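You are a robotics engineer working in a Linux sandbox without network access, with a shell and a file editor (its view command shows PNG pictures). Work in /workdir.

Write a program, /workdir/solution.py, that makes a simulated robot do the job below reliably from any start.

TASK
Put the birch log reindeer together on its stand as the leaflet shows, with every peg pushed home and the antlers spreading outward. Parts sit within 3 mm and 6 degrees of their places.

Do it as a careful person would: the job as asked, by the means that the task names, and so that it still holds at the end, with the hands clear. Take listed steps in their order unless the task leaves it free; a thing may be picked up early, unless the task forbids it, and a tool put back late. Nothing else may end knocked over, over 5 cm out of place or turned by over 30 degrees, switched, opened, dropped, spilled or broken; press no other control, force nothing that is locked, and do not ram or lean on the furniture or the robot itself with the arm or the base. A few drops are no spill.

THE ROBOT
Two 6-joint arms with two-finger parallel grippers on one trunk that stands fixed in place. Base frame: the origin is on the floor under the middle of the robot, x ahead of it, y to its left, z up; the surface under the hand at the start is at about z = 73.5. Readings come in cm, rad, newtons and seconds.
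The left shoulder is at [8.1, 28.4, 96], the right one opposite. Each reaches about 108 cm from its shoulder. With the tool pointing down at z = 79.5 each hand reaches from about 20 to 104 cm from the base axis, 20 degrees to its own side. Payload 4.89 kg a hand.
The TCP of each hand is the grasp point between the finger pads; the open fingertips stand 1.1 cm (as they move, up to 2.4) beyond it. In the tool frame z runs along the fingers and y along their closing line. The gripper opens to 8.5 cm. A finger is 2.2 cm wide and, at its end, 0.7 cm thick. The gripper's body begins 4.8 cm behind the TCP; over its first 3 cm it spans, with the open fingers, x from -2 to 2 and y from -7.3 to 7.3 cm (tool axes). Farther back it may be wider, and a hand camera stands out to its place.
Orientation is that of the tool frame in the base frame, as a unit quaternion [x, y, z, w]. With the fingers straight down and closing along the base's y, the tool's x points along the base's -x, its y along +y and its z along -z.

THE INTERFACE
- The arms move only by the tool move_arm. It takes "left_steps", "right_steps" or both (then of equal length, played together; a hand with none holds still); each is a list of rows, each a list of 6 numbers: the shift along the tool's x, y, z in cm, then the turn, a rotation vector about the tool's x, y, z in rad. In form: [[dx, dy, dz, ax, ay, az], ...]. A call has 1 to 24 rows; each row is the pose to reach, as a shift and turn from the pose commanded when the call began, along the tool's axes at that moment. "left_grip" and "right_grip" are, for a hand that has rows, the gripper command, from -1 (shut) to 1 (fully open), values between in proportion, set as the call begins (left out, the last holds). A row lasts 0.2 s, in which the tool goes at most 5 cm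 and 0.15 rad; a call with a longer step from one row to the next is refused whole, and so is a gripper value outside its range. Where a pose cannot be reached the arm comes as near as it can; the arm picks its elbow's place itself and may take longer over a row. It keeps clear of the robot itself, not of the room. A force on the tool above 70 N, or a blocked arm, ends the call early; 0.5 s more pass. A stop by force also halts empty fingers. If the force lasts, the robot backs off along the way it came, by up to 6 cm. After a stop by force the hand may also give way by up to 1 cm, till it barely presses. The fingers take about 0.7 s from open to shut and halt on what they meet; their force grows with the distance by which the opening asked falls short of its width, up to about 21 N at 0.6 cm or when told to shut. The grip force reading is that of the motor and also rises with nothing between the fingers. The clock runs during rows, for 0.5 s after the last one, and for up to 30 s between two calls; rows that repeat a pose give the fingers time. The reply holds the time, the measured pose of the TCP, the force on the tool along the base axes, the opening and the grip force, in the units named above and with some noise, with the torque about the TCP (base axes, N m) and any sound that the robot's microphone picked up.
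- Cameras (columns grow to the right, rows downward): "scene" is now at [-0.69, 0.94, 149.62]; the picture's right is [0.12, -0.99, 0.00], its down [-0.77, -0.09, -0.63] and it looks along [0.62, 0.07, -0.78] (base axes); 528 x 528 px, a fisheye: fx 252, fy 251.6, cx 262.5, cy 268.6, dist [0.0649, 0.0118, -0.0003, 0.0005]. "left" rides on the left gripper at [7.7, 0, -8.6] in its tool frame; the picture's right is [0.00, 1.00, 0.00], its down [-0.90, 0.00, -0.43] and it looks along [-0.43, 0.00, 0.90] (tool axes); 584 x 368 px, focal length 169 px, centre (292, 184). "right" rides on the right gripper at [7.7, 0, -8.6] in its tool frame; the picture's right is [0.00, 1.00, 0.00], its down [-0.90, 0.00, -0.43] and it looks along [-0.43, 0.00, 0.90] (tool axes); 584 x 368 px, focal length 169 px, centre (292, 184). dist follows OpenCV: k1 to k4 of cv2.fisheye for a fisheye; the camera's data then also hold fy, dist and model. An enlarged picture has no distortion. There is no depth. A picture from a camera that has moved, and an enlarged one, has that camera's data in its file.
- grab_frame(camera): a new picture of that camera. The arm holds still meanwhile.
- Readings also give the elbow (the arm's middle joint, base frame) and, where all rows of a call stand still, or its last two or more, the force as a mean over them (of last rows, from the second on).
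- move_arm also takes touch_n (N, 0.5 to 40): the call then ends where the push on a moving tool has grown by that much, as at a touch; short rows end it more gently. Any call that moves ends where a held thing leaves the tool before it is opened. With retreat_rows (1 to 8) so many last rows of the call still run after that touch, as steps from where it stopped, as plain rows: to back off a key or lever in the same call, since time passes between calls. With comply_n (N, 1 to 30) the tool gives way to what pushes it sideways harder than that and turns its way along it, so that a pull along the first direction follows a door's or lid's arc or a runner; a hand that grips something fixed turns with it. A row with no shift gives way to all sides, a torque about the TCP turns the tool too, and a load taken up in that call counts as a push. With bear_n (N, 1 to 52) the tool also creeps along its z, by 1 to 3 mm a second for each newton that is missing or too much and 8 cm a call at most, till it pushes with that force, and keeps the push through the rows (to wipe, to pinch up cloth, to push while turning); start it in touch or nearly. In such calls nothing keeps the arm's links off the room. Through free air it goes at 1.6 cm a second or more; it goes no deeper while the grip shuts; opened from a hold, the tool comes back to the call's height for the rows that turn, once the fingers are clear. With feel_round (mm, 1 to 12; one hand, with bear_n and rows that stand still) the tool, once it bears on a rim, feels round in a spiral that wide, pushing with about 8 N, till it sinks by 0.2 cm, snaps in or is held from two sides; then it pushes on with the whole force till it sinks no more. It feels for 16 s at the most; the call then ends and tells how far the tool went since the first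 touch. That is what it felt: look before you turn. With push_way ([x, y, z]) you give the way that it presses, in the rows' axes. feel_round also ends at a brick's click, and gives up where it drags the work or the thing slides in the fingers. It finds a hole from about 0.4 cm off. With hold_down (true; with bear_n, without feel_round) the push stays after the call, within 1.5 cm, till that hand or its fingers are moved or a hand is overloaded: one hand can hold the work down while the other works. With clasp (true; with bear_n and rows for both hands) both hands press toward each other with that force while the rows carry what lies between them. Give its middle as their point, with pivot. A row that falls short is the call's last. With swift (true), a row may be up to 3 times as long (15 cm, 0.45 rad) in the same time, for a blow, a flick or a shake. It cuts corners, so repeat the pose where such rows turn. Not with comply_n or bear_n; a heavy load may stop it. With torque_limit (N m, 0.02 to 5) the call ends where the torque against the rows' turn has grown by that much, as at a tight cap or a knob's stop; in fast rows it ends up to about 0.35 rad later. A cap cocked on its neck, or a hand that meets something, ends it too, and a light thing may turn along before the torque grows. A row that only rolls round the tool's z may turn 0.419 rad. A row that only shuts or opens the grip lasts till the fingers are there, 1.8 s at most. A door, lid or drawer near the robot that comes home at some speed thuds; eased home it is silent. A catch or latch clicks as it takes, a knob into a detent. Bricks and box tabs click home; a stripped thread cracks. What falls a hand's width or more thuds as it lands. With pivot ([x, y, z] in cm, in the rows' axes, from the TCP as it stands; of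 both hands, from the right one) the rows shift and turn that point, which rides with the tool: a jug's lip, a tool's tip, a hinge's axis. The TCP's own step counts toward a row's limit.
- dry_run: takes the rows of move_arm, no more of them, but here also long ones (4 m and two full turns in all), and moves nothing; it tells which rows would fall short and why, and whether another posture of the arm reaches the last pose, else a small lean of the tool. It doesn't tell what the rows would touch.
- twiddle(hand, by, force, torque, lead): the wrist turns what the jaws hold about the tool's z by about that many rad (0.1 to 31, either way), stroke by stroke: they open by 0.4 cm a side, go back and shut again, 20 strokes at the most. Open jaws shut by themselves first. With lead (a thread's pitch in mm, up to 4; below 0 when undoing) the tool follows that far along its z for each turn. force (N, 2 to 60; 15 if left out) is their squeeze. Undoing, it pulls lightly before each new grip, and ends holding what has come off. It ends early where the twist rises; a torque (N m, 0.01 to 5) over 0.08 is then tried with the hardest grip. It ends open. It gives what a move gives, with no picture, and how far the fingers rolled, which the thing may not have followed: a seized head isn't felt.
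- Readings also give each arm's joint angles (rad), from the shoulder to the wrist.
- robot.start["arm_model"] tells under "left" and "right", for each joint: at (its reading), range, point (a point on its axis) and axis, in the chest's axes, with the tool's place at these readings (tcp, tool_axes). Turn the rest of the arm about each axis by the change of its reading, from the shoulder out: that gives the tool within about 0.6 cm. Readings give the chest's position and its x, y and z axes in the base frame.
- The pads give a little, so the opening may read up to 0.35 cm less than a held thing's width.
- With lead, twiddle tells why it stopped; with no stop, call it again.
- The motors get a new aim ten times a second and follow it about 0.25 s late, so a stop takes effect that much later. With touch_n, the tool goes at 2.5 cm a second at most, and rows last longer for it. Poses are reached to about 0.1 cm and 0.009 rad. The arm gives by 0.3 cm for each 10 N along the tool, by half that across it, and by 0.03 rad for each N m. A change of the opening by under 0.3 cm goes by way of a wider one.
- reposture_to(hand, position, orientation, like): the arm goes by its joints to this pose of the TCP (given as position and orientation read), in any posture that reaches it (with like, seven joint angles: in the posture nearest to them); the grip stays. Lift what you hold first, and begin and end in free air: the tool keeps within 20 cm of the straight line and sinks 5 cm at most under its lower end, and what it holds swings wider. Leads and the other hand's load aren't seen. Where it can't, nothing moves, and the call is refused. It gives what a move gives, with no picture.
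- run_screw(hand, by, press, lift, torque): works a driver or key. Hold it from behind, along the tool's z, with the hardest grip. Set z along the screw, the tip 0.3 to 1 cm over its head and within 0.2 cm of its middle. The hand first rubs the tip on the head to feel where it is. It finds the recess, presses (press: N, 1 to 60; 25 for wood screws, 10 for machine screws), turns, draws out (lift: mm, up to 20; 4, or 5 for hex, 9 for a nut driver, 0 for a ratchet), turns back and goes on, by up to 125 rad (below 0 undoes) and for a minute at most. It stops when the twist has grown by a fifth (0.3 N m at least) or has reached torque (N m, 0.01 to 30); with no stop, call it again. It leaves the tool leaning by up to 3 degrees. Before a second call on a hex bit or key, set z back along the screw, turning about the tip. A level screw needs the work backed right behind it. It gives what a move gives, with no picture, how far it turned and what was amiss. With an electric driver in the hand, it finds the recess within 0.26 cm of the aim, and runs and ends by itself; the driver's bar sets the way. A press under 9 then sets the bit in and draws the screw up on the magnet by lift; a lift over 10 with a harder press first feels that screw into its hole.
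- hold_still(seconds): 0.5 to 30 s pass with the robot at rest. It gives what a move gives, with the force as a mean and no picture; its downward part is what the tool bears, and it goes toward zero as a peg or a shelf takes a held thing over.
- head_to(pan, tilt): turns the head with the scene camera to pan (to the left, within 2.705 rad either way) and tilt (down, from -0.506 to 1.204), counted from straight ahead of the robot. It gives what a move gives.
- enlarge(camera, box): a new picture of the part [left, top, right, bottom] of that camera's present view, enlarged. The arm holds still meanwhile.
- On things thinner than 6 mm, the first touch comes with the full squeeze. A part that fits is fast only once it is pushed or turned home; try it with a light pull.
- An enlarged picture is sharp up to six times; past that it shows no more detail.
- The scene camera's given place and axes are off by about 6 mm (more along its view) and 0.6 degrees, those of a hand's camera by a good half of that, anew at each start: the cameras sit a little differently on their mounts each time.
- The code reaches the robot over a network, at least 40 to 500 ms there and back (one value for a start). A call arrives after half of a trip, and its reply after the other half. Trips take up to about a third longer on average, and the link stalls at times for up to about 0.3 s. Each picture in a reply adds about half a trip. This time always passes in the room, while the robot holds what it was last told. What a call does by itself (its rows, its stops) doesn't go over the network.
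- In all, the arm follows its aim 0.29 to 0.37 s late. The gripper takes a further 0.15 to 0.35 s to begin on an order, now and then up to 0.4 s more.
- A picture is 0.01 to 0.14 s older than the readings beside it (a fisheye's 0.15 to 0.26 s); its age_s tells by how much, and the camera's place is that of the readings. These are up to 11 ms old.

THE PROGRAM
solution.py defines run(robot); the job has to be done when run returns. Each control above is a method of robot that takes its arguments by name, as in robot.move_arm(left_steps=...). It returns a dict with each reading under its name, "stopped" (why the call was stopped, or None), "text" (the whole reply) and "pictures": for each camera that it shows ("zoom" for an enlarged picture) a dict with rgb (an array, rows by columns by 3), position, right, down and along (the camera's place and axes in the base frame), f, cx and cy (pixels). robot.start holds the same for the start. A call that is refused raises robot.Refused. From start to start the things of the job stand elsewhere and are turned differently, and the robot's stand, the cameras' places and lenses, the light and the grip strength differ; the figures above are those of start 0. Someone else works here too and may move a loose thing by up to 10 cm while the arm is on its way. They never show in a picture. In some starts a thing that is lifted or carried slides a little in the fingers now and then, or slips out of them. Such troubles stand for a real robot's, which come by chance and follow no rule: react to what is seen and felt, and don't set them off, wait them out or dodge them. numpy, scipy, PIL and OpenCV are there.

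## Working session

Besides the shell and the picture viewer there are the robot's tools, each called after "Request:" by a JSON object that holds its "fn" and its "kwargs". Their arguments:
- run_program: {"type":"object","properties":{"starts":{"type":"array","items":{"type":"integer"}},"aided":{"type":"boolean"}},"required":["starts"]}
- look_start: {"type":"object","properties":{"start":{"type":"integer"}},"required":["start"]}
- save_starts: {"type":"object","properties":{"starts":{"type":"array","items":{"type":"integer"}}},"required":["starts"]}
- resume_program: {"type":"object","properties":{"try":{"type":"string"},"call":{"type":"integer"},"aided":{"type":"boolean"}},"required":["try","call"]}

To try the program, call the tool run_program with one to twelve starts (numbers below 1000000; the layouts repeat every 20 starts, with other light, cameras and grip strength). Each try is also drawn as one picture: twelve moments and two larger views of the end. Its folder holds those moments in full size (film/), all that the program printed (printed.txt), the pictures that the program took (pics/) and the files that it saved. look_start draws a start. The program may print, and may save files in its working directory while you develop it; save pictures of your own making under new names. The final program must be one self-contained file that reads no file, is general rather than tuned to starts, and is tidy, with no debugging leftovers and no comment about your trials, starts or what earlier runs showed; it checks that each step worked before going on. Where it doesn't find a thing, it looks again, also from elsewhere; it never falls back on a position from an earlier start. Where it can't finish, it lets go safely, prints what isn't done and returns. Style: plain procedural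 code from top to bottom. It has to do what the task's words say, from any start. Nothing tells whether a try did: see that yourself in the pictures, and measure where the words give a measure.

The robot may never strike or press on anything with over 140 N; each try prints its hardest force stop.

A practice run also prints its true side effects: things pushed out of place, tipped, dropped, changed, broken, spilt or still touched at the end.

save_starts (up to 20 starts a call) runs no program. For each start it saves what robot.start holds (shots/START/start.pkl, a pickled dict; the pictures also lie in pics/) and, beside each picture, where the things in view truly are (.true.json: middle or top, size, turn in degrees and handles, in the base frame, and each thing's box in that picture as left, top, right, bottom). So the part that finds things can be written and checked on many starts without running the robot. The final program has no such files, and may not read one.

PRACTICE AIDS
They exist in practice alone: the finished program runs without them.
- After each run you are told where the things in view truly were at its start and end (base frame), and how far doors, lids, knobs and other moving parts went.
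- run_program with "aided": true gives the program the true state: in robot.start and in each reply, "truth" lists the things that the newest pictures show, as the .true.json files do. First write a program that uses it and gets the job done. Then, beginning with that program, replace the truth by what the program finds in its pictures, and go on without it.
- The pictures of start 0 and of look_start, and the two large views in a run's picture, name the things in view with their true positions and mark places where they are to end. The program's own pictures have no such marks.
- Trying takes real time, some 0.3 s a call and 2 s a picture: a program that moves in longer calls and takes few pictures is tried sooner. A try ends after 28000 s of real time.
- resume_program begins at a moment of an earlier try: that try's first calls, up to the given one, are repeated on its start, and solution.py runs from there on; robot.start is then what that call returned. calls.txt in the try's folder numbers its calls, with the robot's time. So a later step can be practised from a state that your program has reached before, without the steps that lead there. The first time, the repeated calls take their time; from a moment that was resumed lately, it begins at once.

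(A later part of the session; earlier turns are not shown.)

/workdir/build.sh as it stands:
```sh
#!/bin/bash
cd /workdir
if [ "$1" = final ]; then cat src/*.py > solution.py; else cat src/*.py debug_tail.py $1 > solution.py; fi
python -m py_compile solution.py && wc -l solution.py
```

```bash
cd /workdir; cat src/50_looking.py
```

```text
# ---------------------------------------------------------------- looking

CLEAR = 0.62
SURE = 0.55
LIKELY = 0.45
FAINT = 0.35
ON_LEVEL = (1.0, 1.0, 0, 0, 0, 10)
LYING = (1.0, 1.0, 0.1, 3, 3, 10)
LEANING = (1.0, 1.0, 0.3, 8, 8, 10)
WATCH_HEIGHT = TABLE_HEIGHT + 11


def camera_axes(shot):
    axes = np.eye(4)
    axes[:3, :3] = Rotation.from_matrix(np.c_[shot["right"], shot["down"], shot["along"]]).as_matrix()
    return axes


def blind_view(job, camera, pose):
    """A camera's whole view from a pose, without an image."""
    shot = job.robot.start["pictures"][camera]
    return {"pose": pose, "f": shot["f"], "centre": np.array([shot["cx"], shot["cy"]]) - 0.5,
            "size": np.array(shot["rgb"].shape[1::-1]), "hiders": [], "carrier": np.eye(4)}


def pixel_box(job, camera, points):
    """The part of a camera's picture that shows some points."""
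    if camera == "scene":
        view = blind_view(job, camera, job.head)
        bent = job.robot.start["pictures"]["scene"].get("dist", np.zeros(4))
        local = apply(inverse(job.head), points)
        angle = np.arctan2(np.linalg.norm(local[:, :2], axis=1), local[:, 2])[:, None]
        places = view["centre"] + view["f"] * unit(local[:, :2]) * angle * np.polyval(np.r_[bent[::-1], 1], angle ** 2)
    else:
        view = blind_view(job, camera, tool_pose(job, camera) @ job.mounts[camera])
        places = project(view, points)
    low, high = places.min(axis=0), places.max(axis=0)
    half = view["size"] / 2 * np.clip(((high - low) / view["size"]).max(), 1 / 6, 1)
    middle = np.clip((low + high) / 2, half, view["size"] - half)
    return [int(value) for value in np.r_[middle - half, middle + half]]


def picture(job, camera, points=None):
    """A new view from a camera, enlarged around some points if these are given."""
    if camera != "scene" and job.settled is not job.reading:
        job.settled = call(job, "hold_still", seconds=0.5)
    if points is not None:
        shot = call(job, "enlarge", camera=camera, box=pixel_box(job, camera, points))["pictures"]["zoom"]
    elif camera == "scene":
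        middle = job.robot.start["pictures"]["scene"]["rgb"].shape[0] / 2
        shot = call(job, "enlarge", camera=camera, box=[int(middle * part) for part in (0.4, 0.4, 1.6, 1.6)])["pictures"]["zoom"]
    else:
        shot = call(job, "grab_frame", camera=camera)["pictures"][camera]
    view = {"image": cv2.GaussianBlur(shot["rgb"].astype(np.float32), (0, 0), 0.9), "f": shot["f"],
            "centre": np.array([shot["cx"], shot["cy"]]) - 0.5, "size": np.array(shot["rgb"].shape[1::-1]),
            "carrier": np.eye(4), "hiders": [(gripper_shape(job, opening(job, hand)), tool_pose(job, hand))
                                             for hand in HANDS]}
    if camera == "scene":
        job.head = view["pose"] = job.head_error @ placed_at(camera_axes(shot), shot["position"])
    else:
        view["tool"] = placed_at(camera_axes(shot) @ inverse(CAMERA_AXES), job.reading[camera + "_position"])
        view["pose"] = view["tool"] @ job.mounts[camera]
    return view


def around(job, name, pose, margin):
    """The corners of a box around a thing at a pose."""
    corners = job.kinds[name].form["corners"]
    return apply(pose, box(*np.c_[corners.min(axis=0) - margin, corners.max(axis=0) + margin]))


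def views_of(job, name, views):
    """Views in which all else that is known may hide a thing."""
    others = things(job, name)
    if job.held and job.held.name != name:
        others = others + hand_bodies(job, job.held.hand)[1:]
    return [dict(view, hiders=view["hiders"] + others) for view in views]


def refit(job, name, views, spread, slack=0.3, enough=LIKELY):
    """Corrects a thing's pose from views; tells whether it was seen there."""
    form, views = job.kinds[name].form, views_of(job, name, views)
    pose, score = fit(form, job.poses[name], views, spread, slack)
    if score < CLEAR + 0.05:
        wider = fit(form, job.poses[name], views, spread, 2.2 * slack)
        pose, score = wider if wider[1] > score + 0.03 else (pose, score)
    if score >= enough:
        job.poses[name] = pose
    return score >= enough


def floor_under(job, point):
    """The height of the stand, the board or the table at a place."""
    stand, board = job.poses["stand"], job.poses["board"]
    if height_over(job.kinds["stand"].form, apply(inverse(stand), [point]) * [1, 1, 0] - 1.0 * UP)[0] < 0:
        return stand[2, 3]
    return board[2, 3] - BOARD_THICKNESS * (not over_board(apply(inverse(board), point)))


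def recognise(job, name, view, point, may_lean=False):
    """The pose in which a loose part best explains a view around a point, and its score."""
    sort = job.kinds[name]
    view, = views_of(job, name, [view])
    reach = max(3.0, 0.7 * sort.form["radius"])
    floors = {floor_under(job, place) for place in point + ring(reach, sides=8)}
    trials = [(sort.rests[:1], ON_LEVEL)] * (name not in job.fallen) + [(sort.rests, LYING)] + [(sort.leanings, LEANING)] * may_lean
    best = (None, 0.0)
    for rests, spread in trials:
        to_beat = best[1] + 0.02
        for floor in floors:
            poses = [shift(*point[:2], floor) @ spin @ rest for rest in rests for spin in spins(36)]
            for guess in slide_outlines(sort.form, poses, view, reach, reach / 10, 6 + len(rests) // 4):
                pose, score = fit(sort.form, guess, [view], spread, reach / 10)
                borne = spread == LEANING or abs(floor_under(job, apply(pose, sort.middle)) - floor) < 0.1
                if score > to_beat and borne and share_in_sight(sort.form, pose, view) > 0.5:
                    best, to_beat = (pose, score), score
        if best[1] >= CLEAR + 0.08 * (name in job.fallen):
            break
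    return best


def seek_with(job, name, camera, tries, enough=LIKELY):
    """Enlarges the spots of a camera's view that have a part's tint; gives poses it may lie in, the likeliest first."""
    sort = job.kinds[name]
    wide, = views_of(job, name, [picture(job, camera)])
    height, size = (sort.rests[0] @ shift(*sort.middle))[2, 3], sort.form["radius"]
    found = []
    for spot in tinted_spots(wide, job.poses["board"], sort.tint, min(size, 4.0))[:tries]:
        eye = wide["pose"][:3, 3]
        point = spot + (eye - spot) * height / (eye[2] - spot[2])
        close = picture(job, camera, point + box(*[(-size - 1, size + 1)] * 2, (-2, 2)))
        found.append(recognise(job, name, close, point))
        if found[-1][1] >= CLEAR:
            break
    return [pose for pose, score in sorted(found, key=lambda entry: -entry[1]) if score >= enough]


def nearer_hand(point):
    return "left" if point[1] > 0 else "right"


def look_down_on(job, hand, point, distance=11.0):
    """Brings a hand's camera over a point, turning the hand as little as it can."""
    now = tool_pose(job, hand)
    heading = np.degrees(np.arctan2(-now[1, 0], -now[0, 0]))
    for rise, twist in product((0, 6, 14), (0, 45, -45, 90, -90, 135, -135, 180)):
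        pose = shift(*point) @ turn(z=heading + twist) @ DOWN @ shift(-1.0, 0, -distance - rise)
        bodies = things(job)
        if in_reach(job, hand, pose, bodies) and room(job, hand_bodies(job, hand, pose), bodies) > TRAVEL_ROOM + 0.2:
            poses = find_way(job, hand, pose)
            if poses:
                return take_way(job, hand, poses)
    raise Trouble(f"the {hand} hand finds no place to look from")


def find_fixtures(job):
    """Finds the stand, the board with its holders and the leaflet with the head camera."""
    top = TABLE_HEIGHT + BOARD_THICKNESS + STAND_HEIGHT

    def locate(name, poses, view, reach):
        form = job.kinds[name].form
        guesses = slide_outlines(form, poses, view, reach, 0.6, 3)
        pose, score = best_fit(form, guesses, [view], ON_LEVEL, 0.6) if guesses else (None, 0.0)
        if score >= LIKELY:
            job.poses[name] = pose
        return score >= LIKELY

    for pan, tilt in ((0.0, 1.0), (0.4, 0.95), (-0.4, 0.95), (0.0, 0.75)):
        job.poses.clear()
        call(job, "head_to", pan=pan, tilt=tilt)
        call(job, "hold_still", seconds=0.5)
        view = picture(job, "scene")
        eye, sight = view["pose"][:3, 3], view["pose"][:3, 2]
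        middle = shift(*eye + sight * (top - eye[2]) / sight[2])
        if not locate("stand", [middle @ spin for spin in spins(36)[:18]], view, 27):
            continue
        under = job.poses["stand"] @ shift(z=-STAND_HEIGHT)
        if not locate("board", [under @ turn(z=a + b) for a in (0, 180) for b in range(-6, 7, 3)], view, 12):
            continue
        if locate("leaflet", [job.poses["board"] @ shift(y=16) @ turn(z=a) for a in range(-15, 16, 3)], view, 9):
            job.poses["stand"] = most_like(job.poses["stand"], job.poses["board"], job.kinds["stand"].alike)
            return
    raise Trouble("the stand, the board and the leaflet are not all to be seen")


def most_like(pose, model, alike):
    """Of the poses in which a thing looks the same, the one that is turned most like a model."""
    return min((pose @ each for each in alike), key=lambda each: apart(each, model)[1])


def sight_holes(job, hand):
    """Views of the stand from several poses of a hand, each with the pixel places of the four holes."""
    stand = job.kinds["stand"].form
    hole = shape([box(*[(-0.01, 0.01)] * 3)], [(ring(0.41), UP)])
    sightings = []
    for twist, tilt, point in ((0, 0, (-2, 0, 19)), (0, 25, (-1, 0, 11)), (70, 0, (0, 0, 8)), (0, -22, (0, 0, 11)),
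                               (-70, 0, (-1, 0, 10)), (0, 0, (-2, -20 * SIDE[hand], 10))):
        pose = shift(*job.poses["stand"][:3, 3]) @ turn(z=twist) @ turn(y=tilt) @ DOWN @ inverse(shift(*point))
        poses = find_way(job, hand, pose)
        if poses is None:
            continue
        take_way(job, hand, poses)
        view = picture(job, hand, apply(job.poses["stand"], ring(1) * [10, 6.5, 0]))
        guesses = slide_outlines(stand, [job.poses["stand"]], view, 2.7, 0.3, 1)
        if not guesses:
            continue
        seen = fit(stand, guesses[0], [view], (1, 1, 0.5, 0, 0, 2), 0.3)[0]
        holes = [fit(hole, seen @ shift(*place), [view], (0.2, 0.2, 0, 0, 0, 0), 0.08) for place in LEG_HOLES]
        if min(score for _, score in holes) >= LIKELY:
            sightings.append((hand, view, np.array([project(view, found[:3, 3]) for found, _ in holes])))
    if len(sightings) < 4:
        raise Trouble(f"the {hand} camera has not seen the stand's holes often enough")
    return sightings


def calibrate(job):
    """Finds how the hand cameras sit on their mounts, and with that where the stand truly is."""
    sightings = []
    for hand in HANDS:
        sightings += sight_holes(job, hand)
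        park(job, hand)

    def unpack(values):
        mounts = {hand: job.mounts[hand] @ from_row(values[6 * i:6 * i + 6]) for i, hand in enumerate(HANDS)}
        return mounts, nudged(job.poses["stand"], np.r_[values[12:15], 0, 0, values[15]])

    def misses(values):
        mounts, stand = unpack(values)
        seen = [project(dict(view, pose=view["tool"] @ mounts[hand]), apply(stand, LEG_HOLES)) - places
                for hand, view, places in sightings]
        return np.r_[np.ravel(seen), values[:12] * np.tile([1, 1, 1, 30, 30, 30], 2)]

    solution = least_squares(misses, np.zeros(16), loss="soft_l1")
    if np.median(np.abs(solution.fun)) > 1.0:
        raise Trouble("the hand cameras' views of the stand do not agree")
    job.mounts, stand = unpack(solution.x)
    correction = stand @ inverse(job.poses["stand"])
    job.head_error = correction @ job.head_error
    job.poses = {name: correction @ pose for name, pose in job.poses.items()}


def measure_fixtures(job):
    """Measures the board and the leaflet with the hand cameras, and corrects the head camera by the board."""
    views = []
    for hand in HANDS:
        look_down_on(job, hand, job.poses["stand"][:3, 3] + [0, 20 * SIDE[hand], 0], 20.0)
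        views.append(picture(job, hand))
        park(job, hand)
    for name in ("board", "leaflet"):
        form, guess = job.kinds[name].form, job.poses[name]
        guesses = [pose for view in views for pose in slide_outlines(form, [guess], view, 2.4, 0.3, 1)]
        job.poses[name], score = best_fit(form, guesses + [guess], views_of(job, name, views), ON_LEVEL, 0.6)
        if score < LIKELY:
            raise Trouble(f"the hand cameras cannot make out the {name}")
    board, wide = job.poses["board"], views_of(job, "board", [picture(job, "scene")])
    seen, score = fit(job.kinds["board"].form, board, wide, (0.7, 0.7, 0.7, 0.7, 0.7, 0.7), 0.8)
    if score >= LIKELY:
        job.head_error = board @ inverse(seen) @ job.head_error


def watch(job, hand, seat, bodies, hiders, own_eye=None):
    """Brings a hand to where its camera sees a seat and the most of some bodies, across another eye's sight."""
    point, side = bodies[0][1][:3, 3], SIDE[hand]
    now, standing = tool_pose(job, hand), things(job) + hiders
    offers = []
    for spin, across, (out, down) in product(spins(18), (1, -1), ((20, 5), (23, 10))):
        pose = shift(*point) @ spin @ DOWN @ inverse(shift(-2, across * out, max(down, WATCH_HEIGHT - point[2])))
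        away = unit(pose[:2, 3] - point[:2])
        if side * away[1] < -0.1 or apart(pose, now)[1] > 125:
            continue
        view = blind_view(job, hand, pose @ job.mounts[hand])
        seen = 1.0 if (inverse(seat) @ view["pose"])[2, 3] > 0 else 0.1
        for form, at in bodies:
            others = [body for body in standing + bodies if body[1] is not at]
            seen *= outline(form, at, dict(view, hiders=others))[2].sum() + 1
        if own_eye is not None:
            seen *= np.sin(np.radians(angle_between(own_eye - point, view["pose"][:3, 3] - point))) ** 2
        offers.append((np.log(seen + 1e-6) + 0.3 * side * away[1] - 0.02 * out - 0.002 * apart(pose, now)[1], pose))
    for _, pose in sorted(offers, key=lambda offer: -offer[0]):
        if in_reach(job, hand, pose, standing) and room(job, hand_bodies(job, hand, pose), standing) > TRAVEL_ROOM + 0.2:
            poses = find_way(job, hand, pose)
            if poses:
                return take_way(job, hand, poses)
    raise Trouble(f"the {hand} hand finds no place to watch from")
```

```bash
cd /workdir; cat src/60_handling.py
```

```text
# ---------------------------------------------------------------- where the parts are and belong


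def planned_pose(job, name):
    """Where a thing stands in the finished reindeer."""
    if name == "stand":
        return job.poses["stand"]
    return planned_pose(job, job.steps[name].host) @ job.steps[name].seat


def seat_of(job, name):
    """Where a part belongs: on its host as last seen, and square with the stand."""
    step = job.steps[name]
    return placed_at(planned_pose(job, name), (job.poses[step.host] @ step.seat)[:3, 3])


def home_of(job, name):
    """A part's seat in the board's holders, if it has one."""
    home = job.steps[name].home
    return None if home is None else job.poses["board"] @ home


def seats_for(job, name):
    """The seats that a part can be in by now."""
    host = job.steps[name].host
    seats = [seat_of(job, name) if host == "stand" or host in job.mounted else None, home_of(job, name)]
    return [seat for seat in seats if seat is not None]


def seat_it_is_in(job, name):
    """The holder or the place on the reindeer that a part's peg is in, or None if it lies loose."""
    for seat in seats_for(job, name):
        distance, twist = apart(most_like(job.poses[name], seat, job.kinds[name].alike), seat)
        if distance < job.kinds[name].peg and twist < 20:
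            return seat
    return None


def find_loose_parts(job):
    """Looks with the head camera for the parts that are neither in a holder nor mounted."""
    for name in job.steps:
        if name not in job.mounted and (name not in job.poses or seat_it_is_in(job, name) is None):
            for pose in seek_with(job, name, "scene", 4)[:1]:
                job.poses[name] = pose


def whereabouts(job, name):
    """Poses that a part may be in: as last seen and near there, in its seats, and wherever a camera finds it."""
    last = job.poses.pop(name, None)
    if last is not None:
        yield last
        yield from seek_with(job, name, nearer_hand(last[:3, 3]), 2)
    yield from seats_for(job, name)
    for enough in (LIKELY, FAINT):
        withdraw(job)
        yield from seek_with(job, name, "scene", 5, enough)[:3]
        for x, y in product((-10, 10, -30, 30), (-10, 8)):
            point = apply(job.poses["board"], [x, y, 0])
            park(job, OTHER[nearer_hand(point)])
            look_down_on(job, nearer_hand(point), point, 26.0)
            yield from seek_with(job, name, nearer_hand(point), 3, enough)[:2]


def first_look(job, hand, name):
    """Measures a part from above; gives the view, or None if the part is not where it was thought to be."""
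    view = picture(job, hand, around(job, name, job.poses[name], 1.0))
    if seat_it_is_in(job, name) is not None:
        return view if refit(job, name, [view], (0.4, 0.4, 0, 2, 2, 2), 0.4) else None
    pose, score = recognise(job, name, view, apply(job.poses[name], job.kinds[name].middle), may_lean=True)
    if score < SURE:
        return None
    job.poses[name] = pose
    return view


def still_there(job, hand, name, earlier):
    """Measures a part anew from where a hand is now, and tells whether that agrees with an earlier view."""
    view = picture(job, hand, around(job, name, job.poses[name], 1.0))
    spread = (0.3, 0.3, 0.3, 5, 5, 5) if name in job.fallen else (0.3, 0.3, 0.1, 3, 3, 5)
    return refit(job, name, [earlier, view], spread, 0.15) and \
        fit(job.kinds[name].form, job.poses[name], views_of(job, name, [view]), (0.05, 0.05, 0, 0, 0, 1), 0.05)[1] >= LIKELY


def close_in_on(job, name):
    """Finds a part and measures it and its neighbours from close above. Gives that view."""
    form = job.kinds[name].form
    for pose in whereabouts(job, name):
        job.poses[name], hand = pose, nearer_hand(pose[:3, 3])
        park(job, OTHER[hand])
        look_down_on(job, hand, apply(pose, job.kinds[name].middle))
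        view = first_look(job, hand, name)
        if view is None:
            del job.poses[name]
            continue
        near = [other for other in job.steps if other in job.poses and other != name and seat_it_is_in(job, other) is None
                and room_between([(form, job.poses[name])], [(job.kinds[other].form, job.poses[other])], 9) < 9]
        for other in near:
            refit(job, other, [picture(job, hand, around(job, other, job.poses[other], 2.0))], ON_LEVEL, 0.5, SURE)
        return view
    raise Trouble(f"the {name} is nowhere to be seen")


# ---------------------------------------------------------------- taking a part


def free_opening(job, pose, width, gaps, bodies, needed):
    """The widest opening with which the fingers come to a pose and go from it clear of the bodies, or None."""
    if room(job, [(gripper_shape(job, width), pose)], bodies) < needed:
        return None
    for gap in gaps:
        hand = gripper_shape(job, width + 2 * gap)
        if all(room(job, [(hand, pose @ shift(z=-back))], bodies) >= needed for back in (0, 1, 2, 3.5, 5)):
            return min(width + 2 * gap, WIDEST)
    return None


def grasps_on(job, name, pose):
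    """The ways to take a part in a pose with the fingertips off the floor: tool poses in its frame, widths, costs."""
    grasps, widths, depths, costs = job.kinds[name].grasps
    tools = pose @ grasps
    across, closing, along, height = tools[:, 2].T
    lowest = height + depths * along - 1.1 * np.abs(across) - (widths / 2 + 0.72) * np.abs(closing)
    floor = floor_under(job, apply(pose, job.kinds[name].middle))
    short = np.maximum(floor + 0.13 - lowest, 0) / np.maximum(-along, 0.1)
    keep = (lean(tools) < 77) & (np.abs(closing) < 0.75) & (short < depths)
    grasps = grasps.copy()
    grasps[:, :3, 3] += grasps[:, :3, 2] * (depths - short - fingertip(widths))[:, None]
    return grasps[keep], widths[keep], (costs + 0.3 * short)[keep]


def awkwardness(hand, tools, model=DOWN):
    """The costs of tool poses: for leaning, above all toward the robot or the hand's own side, and for turning."""
    backward = np.maximum(-tools[..., 0, 2], 0) + np.maximum(SIDE[hand] * tools[..., 1, 2], 0)
    return np.where(lean(tools) < 95, (lean(tools) / 20) ** 2 + 4 * backward + apart(tools, model)[1] / 200, np.inf)


def can_end(job, hand, tool, width, bodies, needed):
    return free_opening(job, tool, width, (0.3,), bodies, needed) is not None and in_reach(job, hand, tool, bodies)


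def plans_for(job, hand, name, pose, ends, end_costs=0.0, patience=250):
    """Ways for a hand to take a part from a pose to one of several others, the best first."""
    form, others = job.kinds[name].form, things(job, name)
    grasps, widths, costs = grasps_on(job, name, pose)
    starts, endings = pose @ grasps, ends @ grasps[:, None]
    costs = (costs + awkwardness(hand, starts, tool_pose(job, hand)))[:, None] + awkwardness(hand, endings) + end_costs
    order = np.argsort(costs, axis=None)[:np.isfinite(costs).sum()]
    for needed in (0.3, 0.1):
        openings, endable = {}, {}
        for i, j in zip(*np.unravel_index(order, costs.shape)):
            key = (widths[i], *endings[i, j, :3].round(1).ravel())
            if len(openings) + len(endable) > patience:
                break
            if not endable.get(key, True):
                continue
            if i not in openings:
                wide = free_opening(job, shift(z=needed - 0.1) @ starts[i], widths[i], (1.1, 0.7, 0.35), others, needed)
                fits = wide and room_between([(gripper_shape(job, widths[i] + 0.5), starts[i])], [(form, pose)]) > 0
                openings[i] = wide if fits and in_reach(job, hand, starts[i], others) else None
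            if openings[i] and key not in endable:
                endable[key] = can_end(job, hand, endings[i, j], widths[i], others, needed)
            if openings[i] and endable[key]:
                yield SimpleNamespace(hand=hand, grasp=grasps[i], width=widths[i], wide=openings[i], end=ends[j], cost=costs[i, j])
                openings[i] = None


def approach(job, name, ends, end_costs=0.0):
    """Brings a hand before a grasp with which a part can go to one of some poses. Gives the plan, or None."""
    pose = job.poses[name]
    nearer = nearer_hand(pose[:3, 3])
    for hand in (nearer, OTHER[nearer]):
        for plan in islice(plans_for(job, hand, name, pose, ends, end_costs), 10):
            park(job, OTHER[hand])
            set_opening(job, hand, plan.wide)
            poses = find_way(job, hand, pose @ plan.grasp @ shift(z=-5), pose @ plan.grasp)
            if poses:
                take_way(job, hand, poses)
                return plan
    return None


def pick(job, name, plan, view):
    """Takes a part from before its grasp and lifts it clear."""
    hand = plan.hand
    if not still_there(job, hand, name, view):
        raise Trouble(f"the {name} has moved")
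    stopped = slide(job, hand, job.poses[name] @ plan.grasp, touch_n=5)
    if stopped or not still_there(job, hand, name, view):
        slide(job, hand, tool_pose(job, hand) @ shift(z=-5))
        raise Trouble(f"the fingers did not get round the {name}: {stopped or 'it has moved'}")
    holder = seat_it_is_in(job, name)
    set_opening(job, hand, 0)
    if abs(opening(job, hand) - plan.width + 0.1) > 0.35:
        set_opening(job, hand, plan.wide)
        slide(job, hand, tool_pose(job, hand) @ shift(z=-5))
        raise Trouble(f"the fingers did not close on the {name} as they should")
    job.held = SimpleNamespace(hand=hand, name=name, width=plan.width, pose=inverse(plan.grasp))
    del job.poses[name]
    if holder is not None:
        slide(job, hand, shift(*holder[:3, 2] * (job.kinds[name].peg + HOVER)) @ tool_pose(job, hand), 0.5, touch_n=10)
    slide(job, hand, shift(z=2.3) @ tool_pose(job, hand), touch_n=10)
    check_hold(job)


# ---------------------------------------------------------------- putting a part in or down

IN_HAND = (0.4, 0.1, 0.5, 3, 8, 3)
FLAT_IN_HAND = (0.4, 0, 0.5, 0, 8, 0)
HOVER = 1.3


def measure_held(job, views):
    """Measures how the part sits in the fingers, from views of its own hand's camera and the other's."""
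    held = job.held
    form = job.kinds[held.name].form
    carried = [dict(view, carrier=views[0]["tool"]) for view in views_of(job, held.name, views)]
    spread = FLAT_IN_HAND if held.width < 0.7 else IN_HAND
    pose, score = fit(form, held.pose, carried, spread)
    if score < SURE or apart(pose, held.pose)[0] > 0.3:
        slips = [shift(x, 0, z) @ shift(z=1) @ turn(y=pitch) @ shift(z=-1) @ held.pose
                 for x, z, pitch in product((-0.6, 0, 0.6), (0, 0.8), (-14, 0, 14))]
        pose, score = max((pose, score), best_fit(form, slips, carried, spread, 0.4), key=lambda found: found[1])
    if score < LIKELY - 0.05:
        raise Trouble(f"the {held.name} cannot be made out in the fingers")
    held.pose = pose


def measure_host(job, host, views, pushed=None):
    """Measures a mounted part within its play; a push from the side may have tipped it further. Tells if it is seen."""
    planned = planned_pose(job, host)
    if pushed is None:
        guesses, spread = [planned, job.poses[host]], (0.15, 0.15, 0, 1, 1, 3)
    else:
        guesses, spread = [shift(*give * (pushed + 0.2 * UP)) @ planned for give in np.arange(0, 1.1, 0.25)], (0.15, 0.15, 0.1, 3, 3, 3)
    pose, score = best_fit(job.kinds[host].form, guesses, views_of(job, host, views), spread, 0.2)
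    if score >= FAINT:
        job.poses[host] = pose
    return score >= FAINT


def carry_to(job, ends, offset):
    """Carries the held part to an offset from the handiest of some poses, and tells which of them that is."""
    held = job.held
    tools = ends @ inverse(held.pose)
    costs = awkwardness(held.hand, tools)
    handy = (i for needed in (0.3, 0.1, -0.1) for i in np.argsort(costs)[:np.isfinite(costs).sum()]
             if can_end(job, held.hand, tools[i], held.width, things(job), needed))
    for i in islice(handy, 12):
        poses = find_way(job, held.hand, shift(*offset) @ tools[i], tools[i])
        if poses:
            take_way(job, held.hand, poses)
            return i
    raise Trouble(f"there is no way to carry the {held.name} to its place")


def settle_at(job, hand, target):
    """Moves a hand to a pose near by, and again while the arm's play leaves it beside that pose."""
    for _ in range(4):
        if slide(job, hand, target, 0.4, touch_n=3) or apart(tool_pose(job, hand), target)[0] < 0.055:
            return


def push_home(job, seat, host=None):
    """Lines the held part up with a seat by sight and pushes it in; draws it back and tries anew if it catches.

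    seat gives the seat's pose from what is known now. A host is measured at each look, as it has some play.
    """
    held = job.held
    hand, name, sort, outward = held.hand, held.name, job.kinds[held.name], seat()[:3, 2]
    alike = sort.alike[carry_to(job, seat() @ sort.alike, outward * (sort.peg + HOVER + 0.7))]

    def tool_at(height, beside=(0, 0)):
        return seat() @ shift(*beside, height) @ alike @ inverse(held.pose)

    def part():
        return tool_pose(job, hand) @ held.pose @ inverse(alike)

    def height():
        return (inverse(seat()) @ part())[2, 3]

    def push_to(end, force):
        start, way = tool_pose(job, hand), np.arange(0.1, max(height() - end, 0.1) + 0.05, 0.1)
        follow(job, hand, [shift(*-outward * depth) @ start for depth in way], touch_n=force)

    def look(at_part=True, at_host=True):
        points = np.vstack([around(job, name, part(), 0.6), apply(seat(), box((-2, 2), (-2, 2), (-2, 0)))])
        views = [picture(job, camera, points) for camera in (hand, OTHER[hand])]
        check_hold(job)
        if at_part:
            measure_held(job, views)
        if at_host and host and not measure_host(job, host, views, None if outward[2] > 0.5 else -outward):
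            raise Trouble(f"the {host} is not where it was")

    def push_down():
        for beside in [(0, 0), (0, 0), *ring(0.07, sides=4)[:, :2]]:
            settle_at(job, hand, tool_at(sort.peg + 0.25, beside))
            push_to(-0.3, 6.0)
            if height() < sort.peg - 0.3:
                break
        look(at_host=False)

    def push_sideways():
        """Such a push tips the reindeer before it is felt, so it goes by sight and a little at a time."""
        settle_at(job, hand, tool_at(sort.peg + 0.2))
        for stage in (sort.peg - 0.4, 0.45, -0.1, -0.15):
            push_to(stage, 2.0)
            look(at_part=stage > 0.5)
            if not 0.08 < height() < max(stage, 0.15) + 0.2:
                break

    own_hand, load = hand_bodies(job, hand)
    watch(job, OTHER[hand], seat(), [load] + ([(job.kinds[host].form, job.poses[host])] if host else []), [own_hand],
          (tool_pose(job, hand) @ job.mounts[hand])[:3, 3])
    for _ in range(12):
        for _ in range(4):
            look()
            distance, twist = apart(tool_pose(job, hand), tool_at(sort.peg + HOVER))
            if distance < 0.9 and twist < 3:
                break
            travel(job, hand, tool_at(sort.peg + HOVER))
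        if outward[2] > 0.5:
            push_down()
        else:
            push_sideways()
        if height() < 0.14:
            return
        slide(job, hand, shift(*outward * (sort.peg + HOVER - height())) @ tool_pose(job, hand), 0.5)
        check_hold(job)
    raise Trouble(f"the {name} does not go in")


def let_go(job):
    """Opens the fingers as far as there is room and draws the hand back."""
    held = job.held
    tool = tool_pose(job, held.hand)
    wide = free_opening(job, tool, held.width, (0.8, 0.5), things(job), 0.1) or held.width + 0.6
    set_opening(job, held.hand, wide)
    job.poses[held.name], job.held = tool @ held.pose, None
    slide(job, held.hand, tool @ shift(z=-5.5), touch_n=5)


def resting_places(job, name, pose):
    """Poses on a roomy spot of the board near a part: those in which it stays put, and turned as it is now."""
    sort, board, near = job.kinds[name], job.poses["board"], pose[:3, 3]
    points = np.vstack([apply(at, form["probes"]) for form, at in things(job, name)])
    points = points[points[:, 2] > board[2, 3] + 0.3, :2]
    spot = max(apply(board, box(range(-36, 37, 3), range(-12, 7, 3), [0])),
               key=lambda spot: min(np.linalg.norm(points - spot[:2], axis=1).min(), 12) - 0.08 * np.linalg.norm(spot - near))
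    rests = sort.firm_rests + poses_on_floor(sort.form, sort.middle, sort.alike, [-pose[2, :3]])
    return np.array([shift(*spot) @ spin @ rest for rest in rests for spin in spins(8)])


def lower_and_let_go(job, most):
    """Lowers the held part till it touches down, and lets go."""
    job.fallen.add(job.held.name)
    slide(job, job.held.hand, shift(z=-most) @ tool_pose(job, job.held.hand), 0.4, touch_n=3)
    let_go(job)


def put_back(job):
    """Frees the hand: the part goes back into its holder if it has one, or else onto the board."""
    name, hand = job.held.name, job.held.hand
    try:
        if home_of(job, name) is not None:
            push_home(job, lambda: home_of(job, name))
            return let_go(job)
    except Trouble as trouble:
        print(f"The {name} does not go into its holder: {trouble}.")
    try:
        if job.held:
            park(job, OTHER[hand])
            carry_to(job, resting_places(job, name, hand_bodies(job, hand)[1][1]), 2.5 * UP)
    except Trouble as trouble:
        print(f"The {name} does not get to a free spot: {trouble}.")
    if job.held:
        lower_and_let_go(job, tool_pose(job, hand)[2, 3] - TABLE_HEIGHT)


def turn_over(job, name, view):
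    """Moves a part that cannot go to its place as it lies: into its holder, or to a free spot and a handier side."""
    sort, home = job.kinds[name], home_of(job, name)
    plan = home is not None and seat_it_is_in(job, name) is None and approach(job, name, home @ sort.alike)
    if plan:
        pick(job, name, plan, view)
        return put_back(job)
    places, seats = resting_places(job, name, job.poses[name]), seat_of(job, name) @ sort.alike
    onward = [next(plans_for(job, nearer_hand(place[:3, 3]), name, place, seats, patience=12), None) for place in places]
    plan = approach(job, name, places, np.array([60.0 if each is None else each.cost for each in onward]))
    if not plan:
        raise Trouble(f"there is no way to take the {name}")
    pick(job, name, plan, view)
    carry_to(job, plan.end[None], 2.5 * UP)
    lower_and_let_go(job, 4.0)


def sits_right(job, name):
    """Whether both hand cameras, as they stand, show a part to be home on its host."""
    host, last = job.steps[name].host, job.poses[name]
    views = [picture(job, camera, around(job, name, seat_of(job, name), 1.5)) for camera in HANDS]
    if host in ("body", "head"):
        measure_host(job, host, views)
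    job.poses[name] = seat = seat_of(job, name)
    play, sway = {"body": (0.1, 3), "head": (0.08, 3), "nose": (0.02, 0)}.get(name, (0.01, 3))
    if not refit(job, name, views, np.r_[play + 0.2 * np.abs(seat[:3, 2]), sway, sway, sway], 0.25):
        job.poses[name] = last
        return False
    distance, twist = apart(job.poses[name], seat)
    return distance < 0.2 + play and twist < 8
```

```bash
cd /workdir; cat src/70_run.py debug_tail.py; cat t19.py off.py
```

```text
# ---------------------------------------------------------------- the job

MOST_TRIES = 16


def new_job(robot):
    """All that is known and done so far."""
    sorts = kit()
    steps = {name: SimpleNamespace(sort=sort, host=host, seat=seat, home=home)
             for name, sort, host, seat, home in leaflet_steps()}
    return SimpleNamespace(
        robot=robot, reading=robot.start, settled=None, grippers={},
        arms={hand: read_arm(robot.start, hand) for hand in HANDS},
        mounts={hand: shift(*CAMERA_PLACE) @ CAMERA_AXES for hand in HANDS}, head=None, head_error=np.eye(4),
        steps=steps, kinds={**sorts, **{name: sorts[step.sort] for name, step in steps.items()}},
        poses={}, held=None, mounted=[], fallen=set(), shaken=False)


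def survey(job):
    """Finds all things on the board and calibrates the hand cameras."""
    for tries_left in (2, 1, 0):
        try:
            for hand in HANDS:
                slide(job, hand, placed_at(tool_pose(job, hand), [*tool_pose(job, hand)[:2, 3], 110]), 3.0)
                park(job, hand)
            find_fixtures(job)
            calibrate(job)
            measure_fixtures(job)
            break
        except Trouble as trouble:
            if not tries_left:
                raise
            print(f"Setback: {trouble}.")
    job.poses.update({name: home_of(job, name) for name, step in job.steps.items() if step.home is not None})
    find_loose_parts(job)


def mount(job, name):
    """Takes a part, pushes it into its place and checks that it stays there. One that lies badly is only turned over."""
    view = close_in_on(job, name)
    plan = approach(job, name, seat_of(job, name) @ job.kinds[name].alike)
    if not plan:
        return turn_over(job, name, view)
    pick(job, name, plan, view)
    job.shaken = True
    push_home(job, lambda: seat_of(job, name), job.steps[name].host)
    let_go(job)
    if not sits_right(job, name):
        job.fallen.add(name)
        raise Trouble(f"the {name} does not sit right")
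    job.mounted.append(name)
    job.shaken = len(job.mounted) == len(job.steps)


def inspect(job):
    """Looks the reindeer over from the top down. A part that carries one which is home is home too."""
    borne = set()
    for name in reversed(list(job.mounted)):
        if name not in borne:
            seat = seat_of(job, name)
            watch(job, "left", seat, [(job.kinds[name].form, seat)], [])
            watch(job, "right", seat, [(job.kinds[name].form, seat)], [], (tool_pose(job, "left") @ job.mounts["left"])[:3, 3])
            if not sits_right(job, name):
                print(f"The {name} is no longer home.")
                job.mounted.remove(name)
                job.fallen.add(name)
                continue
        borne.update([other for other in job.steps if job.steps[other].sort == "leg"] if name == "body" else [job.steps[name].host])
    job.shaken = False


def recover(job):
    """Frees the hands after a setback and sees where the loose parts are now."""
    try:
        if job.held:
            put_back(job)
        withdraw(job)
        find_loose_parts(job)
    except Trouble as trouble:
        print(f"After that, {trouble}.")


def assemble(job):
    """Mounts the parts in the leaflet's order, and looks the work over after a setback and at the end."""
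    furthest, tries = 0, 0
    while job.shaken or len(job.mounted) < len(job.steps):
        furthest, tries = (len(job.mounted), 1) if len(job.mounted) > furthest else (furthest, tries + 1)
        if tries > MOST_TRIES:
            raise Trouble("the work does not get any further")
        try:
            if job.shaken:
                inspect(job)
            else:
                mount(job, next(name for name in job.steps if name not in job.mounted))
        except Trouble as trouble:
            print(f"Setback: {trouble}.")
            recover(job)


def run(robot):
    job = new_job(robot)
    try:
        survey(job)
        assemble(job)
    except Trouble as trouble:
        print(f"Stopping: {trouble}.")
    try:
        withdraw(job)
    except Trouble as trouble:
        print(f"The hands are not both parked: {trouble}.")
    missing = [name for name in job.steps if name not in job.mounted]
    print("Not done: " + ", ".join(missing) + "." if missing else "The reindeer is complete.")


# ======== development only
import pickle as _pk, time as _tm, traceback as _tb
np.set_printoptions(precision=2, suppress=True, linewidth=200)
_D = dict(job=None, log=open("log.txt", "w"), n=0, views=[], fits=[], t0=_tm.time(), calls=0)
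def _log(*a):
    j = _D["job"]
    print("%6.1f %5.0f #%d" % (j.reading["t"] if j else 0, _tm.time() - _D["t0"], _D["calls"]), *a, file=_D["log"], flush=True)
def _p(T):
    if T is None: return None
    r = as_row(T); return np.r_[r[:3], np.degrees(r[3:])]
def _tp(T): return _p(placed_at(T @ inverse(DOWN), T[:3, 3]))
def _wrap(name, before=None, after=None):
    f = globals()[name]
    def g(*a, **k):
        if before: before(*a, **k)
        try: r = f(*a, **k)
        except Trouble as e:
            if not hasattr(e, "told"): _log("  !!", name, e)
            e.told = 1; raise
        if after: after(r, *a, **k)
        return r
    globals()[name] = g
def _after_call(r, job, control, **k):
    _D["calls"] += 1
    if control == "move_arm":
        h = "left" if "left_steps" in k else "right"
        _log("   move", h, len(k[h + "_steps"]), {x: k[x] for x in k if "steps" not in x}, _tp(tool_pose(job, h)), "F", r[h + "_force"], "w", r[h + "_gripper_width"], "STOP " + str(r["stopped"]) if r["stopped"] else "", [l for l in r["text"].split("\n") if "sound" in l or "heard" in l or "short" in l] or "")
    if control == "dry_run" and "fall short" in r["text"]: _log("   dry", r["text"][:260].replace("\n", " "))
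    if "truth" in r: _D["truth"] = r["truth"]
def _after_picture(v, job, camera, points=None):
    v["id"] = len(_D["views"])
    _D["views"].append(dict({k: x for k, x in v.items() if k not in ("image", "hiders")}, cam=camera, jpg=cv2.imencode(".jpg", v["image"].clip(0, 255).astype(np.uint8), [cv2.IMWRITE_JPEG_QUALITY, 97])[1],
        hands=[(opening(job, h), tool_pose(job, h)) for h in HANDS], poses=dict(job.poses), truth=_D.pop("truth", None)))
    _log("   pic", v["id"], camera, "f", round(v["f"]))
def _name(form): return next((n for n, k in _D["job"].kinds.items() if k.form is form), "hole")
def _after_fit(r, form, guess, views, spread, slack=0.3):
    if _D.get("inner"): return
    _note(r, form, guess, views)
def _note(r, form, guess, views):
    n = _name(form)
    if n == "hole": return
    _D["fits"].append(dict(name=n, pose=r[0], guess=guess, score=r[1], views=[(v["id"], v["carrier"]) for v in views]))
    _log("   fit%d" % (len(_D["fits"]) - 1), n, [v["id"] for v in views], "%.2f" % r[1], _p(views[0]["carrier"] @ r[0]), "d", np.r_[change_between(guess, r[0])[:3], np.degrees(change_between(guess, r[0])[3:])])
def _after_best(r, form, guesses, views, *a):
    _D["inner"] = False; _note(r, form, guesses[0], views)
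def _before_rec(*a, **k): _D["inner"] = True
def _after_rec(r, job, name, view, point, **k):
    _D["inner"] = False
    if r[0] is None: _log("   rec none", name, view["id"], point)
    else: _note(r, job.kinds[name].form, placed_at(r[0], point), [view])
_wrap("recognise", before=_before_rec, after=_after_rec)
def _save(job, name):
    st = {k: getattr(job, k) for k in vars(job) if k not in ("robot", "reading", "settled", "kinds", "grippers", "steps")}
    st["cams"] = {c: dict(p, rgb=np.zeros(p["rgb"].shape[:2] + (0,), np.uint8)) for c, p in job.robot.start["pictures"].items()}
    _pk.dump(st, open("state_%d.pkl" % _D["calls"], "wb"))
_wrap("mount", before=_save)
def _tr(name):
    return [(t["centre"], t["yaw"], t["tilt"]) for t in (_D["views"][-1]["truth"] or []) if name in t["name"]]
_wrap("new_job", after=lambda r, robot: _D.update(job=r))
_wrap("call", after=_after_call)
_wrap("picture", after=_after_picture)
_wrap("fit", after=_after_fit)
_wrap("best_fit", before=lambda *a: _D.update(inner=True), after=_after_best)
_wrap("least_squares", after=lambda r, *a, **k: _log("calib", r.x * np.r_[[1, 1, 1, 57, 57, 57] * 2, 1, 1, 1, 57], "rms", r.fun[:-12].std().round(2), np.abs(r.fun[:-12]).reshape(-1, 8).max(1)))
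for _n in ("mount", "pick", "push_home", "let_go", "seek", "seek_with", "watch", "park", "look_down_on", "close_in_on", "set_down", "put_back", "inspect", "turn_over", "recover", "withdraw", "nudge", "lower_and_let_go"):
    if _n in globals(): _wrap(_n, before=(lambda n: lambda job, *a, **k: _log(n, *[x for x in a if isinstance(x, str)]))(_n))
_wrap("sits_right", after=lambda r, job, name: name in job.poses and _log("sits", name, r, _p(inverse(seat_of(job, name)) @ job.poses[name]), "plan", _p(inverse(planned_pose(job, name)) @ job.poses[name])))
_wrap("approach", after=lambda r, job, name, *a: _log("plan", name, r and (r.hand, r.width, r.wide, "lean", lean(job.poses[name] @ r.grasp).round(), lean(r.end @ r.grasp).round(), "cost", r.cost.round(1))))
_DROP = {}
def _carry(job, ends, offset, _f=carry_to):
    rng = _D.setdefault("rng", np.random.default_rng(int(abs(job.robot.start["left_position"][0] * 1e3 + job.robot.start["right_position"][1] * 1e5))))
    name, done = job.held.name, _D.setdefault("dropped", [])
    if done.count(name) or rng.random() >= _DROP.get(job.steps[name].sort, 0): return _f(job, ends, offset)
    def dropping(job, hand, poses):
        k = int(rng.random() * len(poses))
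        if k: follow(job, hand, poses[:k])
        _log("FORCED DROP", name, k, len(poses)); done.append(name)
        follow(job, hand, poses[k:k + 5], **{hand + "_grip": min(1, 2 * (job.held.width + 1.2) / WIDEST - 1)})
        set_opening(job, hand, 0); check_hold(job)
    keep = take_way; globals()["take_way"] = dropping
    try: return _f(job, ends, offset)
    finally: globals()["take_way"] = keep
carry_to = _carry
_wrap("carry_to")
_run = run
def run(robot):
    if "_STATE" in globals():
        def resumed(job):
            st = _pk.loads(__import__("base64").b64decode(_STATE)); _D["calls"] = _CALL
            class R:
                start = dict(robot.start, pictures=st.pop("cams"))
                def __getattr__(s, k): return getattr(robot, k)
            vars(job).update(st); job.robot = R(); job.reading = robot.hold_still(seconds=0.5)
        globals().update(survey=resumed, read_arm=lambda *a: None)
    try: _run(robot)
    except Exception: _tb.print_exc()
    finally:
        _log("end"); _pk.dump(dict(views=_D["views"], fits=_D["fits"]), open("dbg.pkl", "wb"))
exec(open('/workdir/off.py').read())
rng=np.random.default_rng(int(sys.argv[1])); N=int(sys.argv[2]); names=sys.argv[3].split(',')
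def fake_pick(job,name,plan,view=None):
    set_hand(job,plan.hand,job.poses[name]@plan.grasp,plan.width)
    job.held=SimpleNamespace(hand=plan.hand,name=name,width=plan.width,pose=inverse(plan.grasp)); holder=seat_it_is_in(job,name); del job.poses[name]
    notes.append(f"{plan.hand[0]} w{plan.width} lean {lean(tool_pose(job,plan.hand)):.0f}")
    if holder is not None: slide(job, plan.hand, shift(*holder[:3, 2] * (job.kinds[name].peg + HOVER)) @ tool_pose(job, plan.hand))
    slide(job,plan.hand,shift(z=2.3)@tool_pose(job,plan.hand))
def fake_push(job,seat,host=None):
    held=job.held; sort=job.kinds[held.name]; hand=held.hand
    alike = sort.alike[carry_to(job, seat() @ sort.alike, seat()[:3,2] * (sort.peg + HOVER + 0.7))]
    own_hand, load_ = hand_bodies(job, hand)
    watch(job, OTHER[hand], seat(), [load_] + ([(job.kinds[host].form, job.poses[host])] if host else []), [own_hand],(tool_pose(job, hand) @ job.mounts[hand])[:3, 3])
    set_hand(job,hand,seat()@alike@inverse(held.pose)); notes.append(f"-> {'seat' if host else 'holder'} {lean(tool_pose(job,hand)):.0f};")
def fake_lower(job,most):
    set_hand(job,job.held.hand,shift(z=-2.5)@tool_pose(job,job.held.hand)); notes.append(f"-> rest {-(tool_pose(job,job.held.hand)@job.held.pose)[2,:3].round(1)} {lean(tool_pose(job,job.held.hand)):.0f};"); let_go(job)
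def fake_close(job,name):
    hand=nearer_hand(job.poses[name][:3,3]); park(job,OTHER[hand]); look_down_on(job,hand,apply(job.poses[name],job.kinds[name].middle))
pick,push_home,lower_and_let_go,close_in_on=fake_pick,fake_push,fake_lower,fake_close
sits_right=lambda *a:True
import os
ONLY=eval(os.environ.get('ONLY','[]'))
if ONLY:
  def way_is_free(job, hand, legs):
    arm, joints = job.arms[hand], np.array(job.reading[hand + "_joint angles"])
    bodies = things(job) + hand_bodies(job, OTHER[hand])
    lacking = room_lacking(job, arm, joints, bodies)
    allowed = lacking + 0.1 * (lacking > 0)
    for k,(start, end, via, needed) in enumerate(legs):
        for pose in leg_of_way(start, end, 2.0, 0.15, via):
            joints = joints_for(arm, joints, pose)
            if joints is None: why.append(f'{k}ik'); return False
            l=room_lacking(job, arm, joints, bodies)
            if np.any(l > allowed):
                L=link_points(arm,joints)
                why.append(f'{k}'+['link:'+','.join(n for n,b in zip([*job.poses,'other'],bodies) if link_room(job,L,[b])<link_room(job,L,[]))+('T' if L[:,2].min()<82.5 else ''),'lim','dead'][np.argmax(l-allowed)]); return False
            if room(job, hand_bodies(job, hand, pose), bodies) < needed: why.append(f'{k}room:'+','.join(n for n,b in zip([*job.poses,'other'],bodies) if room_between(hand_bodies(job,hand,pose),[b])<needed)); return False
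    return True
  _fw=find_way; said=set()
  def find_way(job,hand,target,onward=None):
    global why; why=[]
    r=_fw(job,hand,target,onward)
    m=f"   noway {hand} {tp(tool_pose(job,hand))} {tp(target)} {' '.join(why)}"
    if r is None and m not in said and len(said)<14: print(m); said.add(m)
    return r
order=[s[0] for s in leaflet_steps()]
for n in range(N):
    name=names[n%len(names)]; run='022_start%d'%rng.choice([6,7,8,10]); job=load(run,states(run)[order.index(name)])
    sort=job.kinds[name]; B=job.poses['board']
    if len(sys.argv)<5:
      while True:
        p=apply(B,[rng.uniform(-25,5) if name in('body','head','nose') else rng.uniform(-5,30),rng.uniform(-12,12),0]); p[2]=floor_under(job,p)
        rest=sort.rests[rng.integers(2 if 'antler' in name else 1 if name=='nose' else len(sort.rests))]
        T=shift(*p)@turn(z=rng.uniform(0,360))@rest
        if room_between([(sort.form,shift(z=0.3)@T)],things(job,name))>0.1: break
      job.poses[name]=T
    T=job.poses[name]
    if ONLY and n not in ONLY: continue
    notes=[f"#{n} {name} {apply(inverse(B),apply(T,sort.middle))[:2].round(0)} down {-T[2,:3].round(1)}:"]; t=time.time()
    try:
        for k in range(4):
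            mount(job,name)
            if name in job.mounted: break
        else: notes.append('LOOP')
        withdraw(job)
    except Trouble as e: notes.append('FAIL '+str(e))
    print(' '.join(notes).replace('  ',' '),f'{time.time()-t:.0f}s',flush=True)
exec(open('/workdir/dev2.py').read())
class FakeRobot:
    class Refused(Exception): pass
    def dry_run(s,**k): return dict(text='ok')
    def move_arm(s,**k):
        job=s.job
        for h in HANDS:
            if h+'_steps' in k:
                T0=tool_pose(job,h)
                for row in k[h+'_steps']: set_hand(job,h,T0@from_row(np.array(row)))
                if h+'_grip' in k: job.reading[h+'_gripper_width']=(k[h+'_grip']+1)/2*8.5
        return dict(job.reading,stopped=None)
def fromtp(v):
    return placed_at(turn(*v[3:])@DOWN,v[:3])
def tp(T):
    r=as_row(T@inverse(DOWN)); return np.r_[T[:3,3],np.degrees(r[3:])].round(0)
def set_hand(job,hand,T,w=None,via=None):
    arm=job.arms[hand]; j=np.array(job.reading.get(hand+'_joint angles',arm.at))
    a=arm_posture(arm,j)[0]
    for p in leg_of_way(a,T,6,.3):
        k=joints_for(arm,j,p)
        if k is not None: j=k
    job.reading[hand+'_joint angles']=j; job.reading[hand+'_position']=T[:3,3]; job.reading[hand+'_orientation']=Rotation.from_matrix(T[:3,:3]).as_quat()
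    if w is not None: job.reading[hand+'_gripper_width']=w
_K=kit(); kit=lambda:_K; _G={}
def states(run): return sorted(int(f.split('_')[-1][:-4]) for f in glob.glob(f'/workdir/runs/{run}/state_*'))
def load(run,call_):
    st=pickle.load(open(f'/workdir/runs/{run}/state_{call_}.pkl','rb'))
    r=FakeRobot(); r.start=dict(pictures=st.pop('cams'))
    global read_arm
    ra=read_arm; read_arm=lambda *a:None
    job=new_job(r); read_arm=ra; r.job=job
    vars(job).update(st); job.reading={}; job.grippers=_G
    for h in HANDS: set_hand(job,h,arm_posture(job.arms[h],job.arms[h].at)[0],3)
    return job
```

```bash
cd /workdir; ./build.sh; cat dev2.py | head -20; (timeout 500 python t19.py 2 14 "first antler,second antler" > /tmp/a2.txt 2>&1 &  timeout 500 python t19.py 5 14 "first antler,second antler" > /tmp/a5.txt 2>&1 & wait); cat /tmp/a2.txt /tmp/a5.txt; nproc
```

```text
1783 solution.py
import glob,pickle,sys,time,json
for f in sorted(glob.glob('/workdir/src/*.py')): exec(compile(open(f).read(),f,'exec'))
np.set_printoptions(precision=3,suppress=True,linewidth=170)
from PIL import Image, ImageDraw
def draw(view,items,scale=1.5,crop=True,text=''):
    im=np.clip(view['image'],0,255); allp=[]
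    im=(255*(im/255)**0.7).astype(np.uint8)
    im=cv2.resize(im,None,fx=scale,fy=scale,interpolation=cv2.INTER_CUBIC)
    for form,pose in items:
        T=view['carrier']@pose; p,_,_=outline(form,T,view)
        if not len(p): continue
        uv=(project(view,apply(T,p))+.5)*scale-.5; allp.append(uv)
        for u in uv: cv2.rectangle(im,(int(round(u[0])),int(round(u[1]))),(int(round(u[0]))+(scale>1.6),int(round(u[1]))+(scale>1.6)),(0,255,255),-1)
    if crop and allp:
        a=np.vstack(allp); l,t=np.maximum(a.min(0)-30,0).astype(int); r,b=(a.max(0)+30).astype(int); im=im[t:b,l:r].copy()
    if text: cv2.putText(im,text,(2,12),0,.42,(255,255,0))
    return im
def sheet(ims,out='/workdir/pics/a.png',W=1700):
    x=y=h=0; pos=[]
    for im in ims:
#0 first antler [ 0. -2.] down [-0. 1. -0.]: l w0.8 lean 75 FAIL there is no way to carry the first antler to its place 5s
#1 second antler [ 2. -4.] down [-0. 1. -0.]: l w0.8 lean 60 FAIL there is no way to carry the second antler to its place 5s
#2 first antler [11. 5.] down [-0. 1. -0.]: r w0.8 lean 45 -> seat 76; 3s
#3 second antler [18. -2.] down [-0. 1. -0.]: r w0.8 lean 45 -> seat 47; 2s
#4 first antler [25. -1.] down [-0. 1. -0.]: r w4.25 lean 30 -> seat 60; 2s
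#5 second antler [24. -0.] down [-0. 1. -0.]: r w0.8 lean 45 -> seat 46; 2s
#6 first antler [-4. 5.] down [-0. 1. -0.]: l w4.25 lean 45 -> seat 45; 2s
#7 second antler [24. -3.] down [-0. 1. -0.]: r w0.8 lean 30 FAIL there is no way to carry the second antler to its place 12s
#8 first antler [22. -2.] down [-0. -1. -0.]: r w4.25 lean 45 -> seat 45; FAIL there is no free way for the right hand 4s
#9 second antler [12. 3.] down [-0. 1. -0.]: r w4.25 lean 0 -> rest [ 0. 1. -0.] 0; l w4.25 lean 30 -> seat 60; 39s
#10 first antler [21. 2.] down [-0. 1. -0.]: r w4.25 lean 45 -> seat 45; 2s
#11 second antler [ 22. -12.] down [-0. -1. -0.]: l w4.25 lean 0 -> seat 90; 8s
#12 first antler [24. -9.] down [-0. 1. -0.]: r w0.8 lean 30 FAIL there is no way to carry the first antler to its place 2s
#13 second antler [ 29. -11.] down [-0. 1. -0.]: l w0.8 lean 15 -> seat 95; 7s
#0 first antler [23. 0.] down [-0. 1. -0.]: r w4.25 lean 15 -> seat 75; 3s
#1 second antler [-3. 12.] down [-0. -1. -0.]: l w4.25 lean 15 -> seat 75; 4s
#2 first antler [10. 11.] down [-0. -1. -0.]: r w4.25 lean 30 -> seat 60; FAIL there is no free way for the right hand 4s
#3 second antler [ 9. -0.] down [-0. 1. -0.]: r w0.8 lean 0 FAIL there is no way to carry the second antler to its place 21s
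#4 first antler [ 2. -4.] down [-0. -1. -0.]: l w0.8 lean 0 FAIL there is no way to carry the first antler to its place 23s
#5 second antler [0. 5.] down [-0. 1. -0.]: l w0.8 lean 30 FAIL there is no way to carry the second antler to its place 4s
#6 first antler [ 3. -4.] down [-0. -1. -0.]: l w0.8 lean 45 -> seat 75; 4s
#7 second antler [-2. 8.] down [-0. -1. -0.]: l w4.25 lean 30 -> seat 60; 3s
#8 first antler [ 9. 10.] down [-0. 1. -0.]: l w4.25 lean 30 -> seat 60; 3s
#9 second antler [11. -7.] down [-0. -1. -0.]: r w0.8 lean 45 -> seat 47; 3s
#10 first antler [ 2. -3.] down [-0. -1. -0.]: l w4.25 lean 60 -> seat 30; 4s
#11 second antler [20. 3.] down [-0. -1. -0.]: r w0.8 lean 45 -> seat 47; 4s
#12 first antler [12. 11.] down [-0. -1. -0.]: r w4.25 lean 0 -> rest [-0. -1. -0.] 0; l w4.25 lean 45 -> seat 45; 37s
#13 second antler [ 9. -10.] down [-0. -1. -0.]: l w0.8 lean 45 -> seat 47; 4s
2
```

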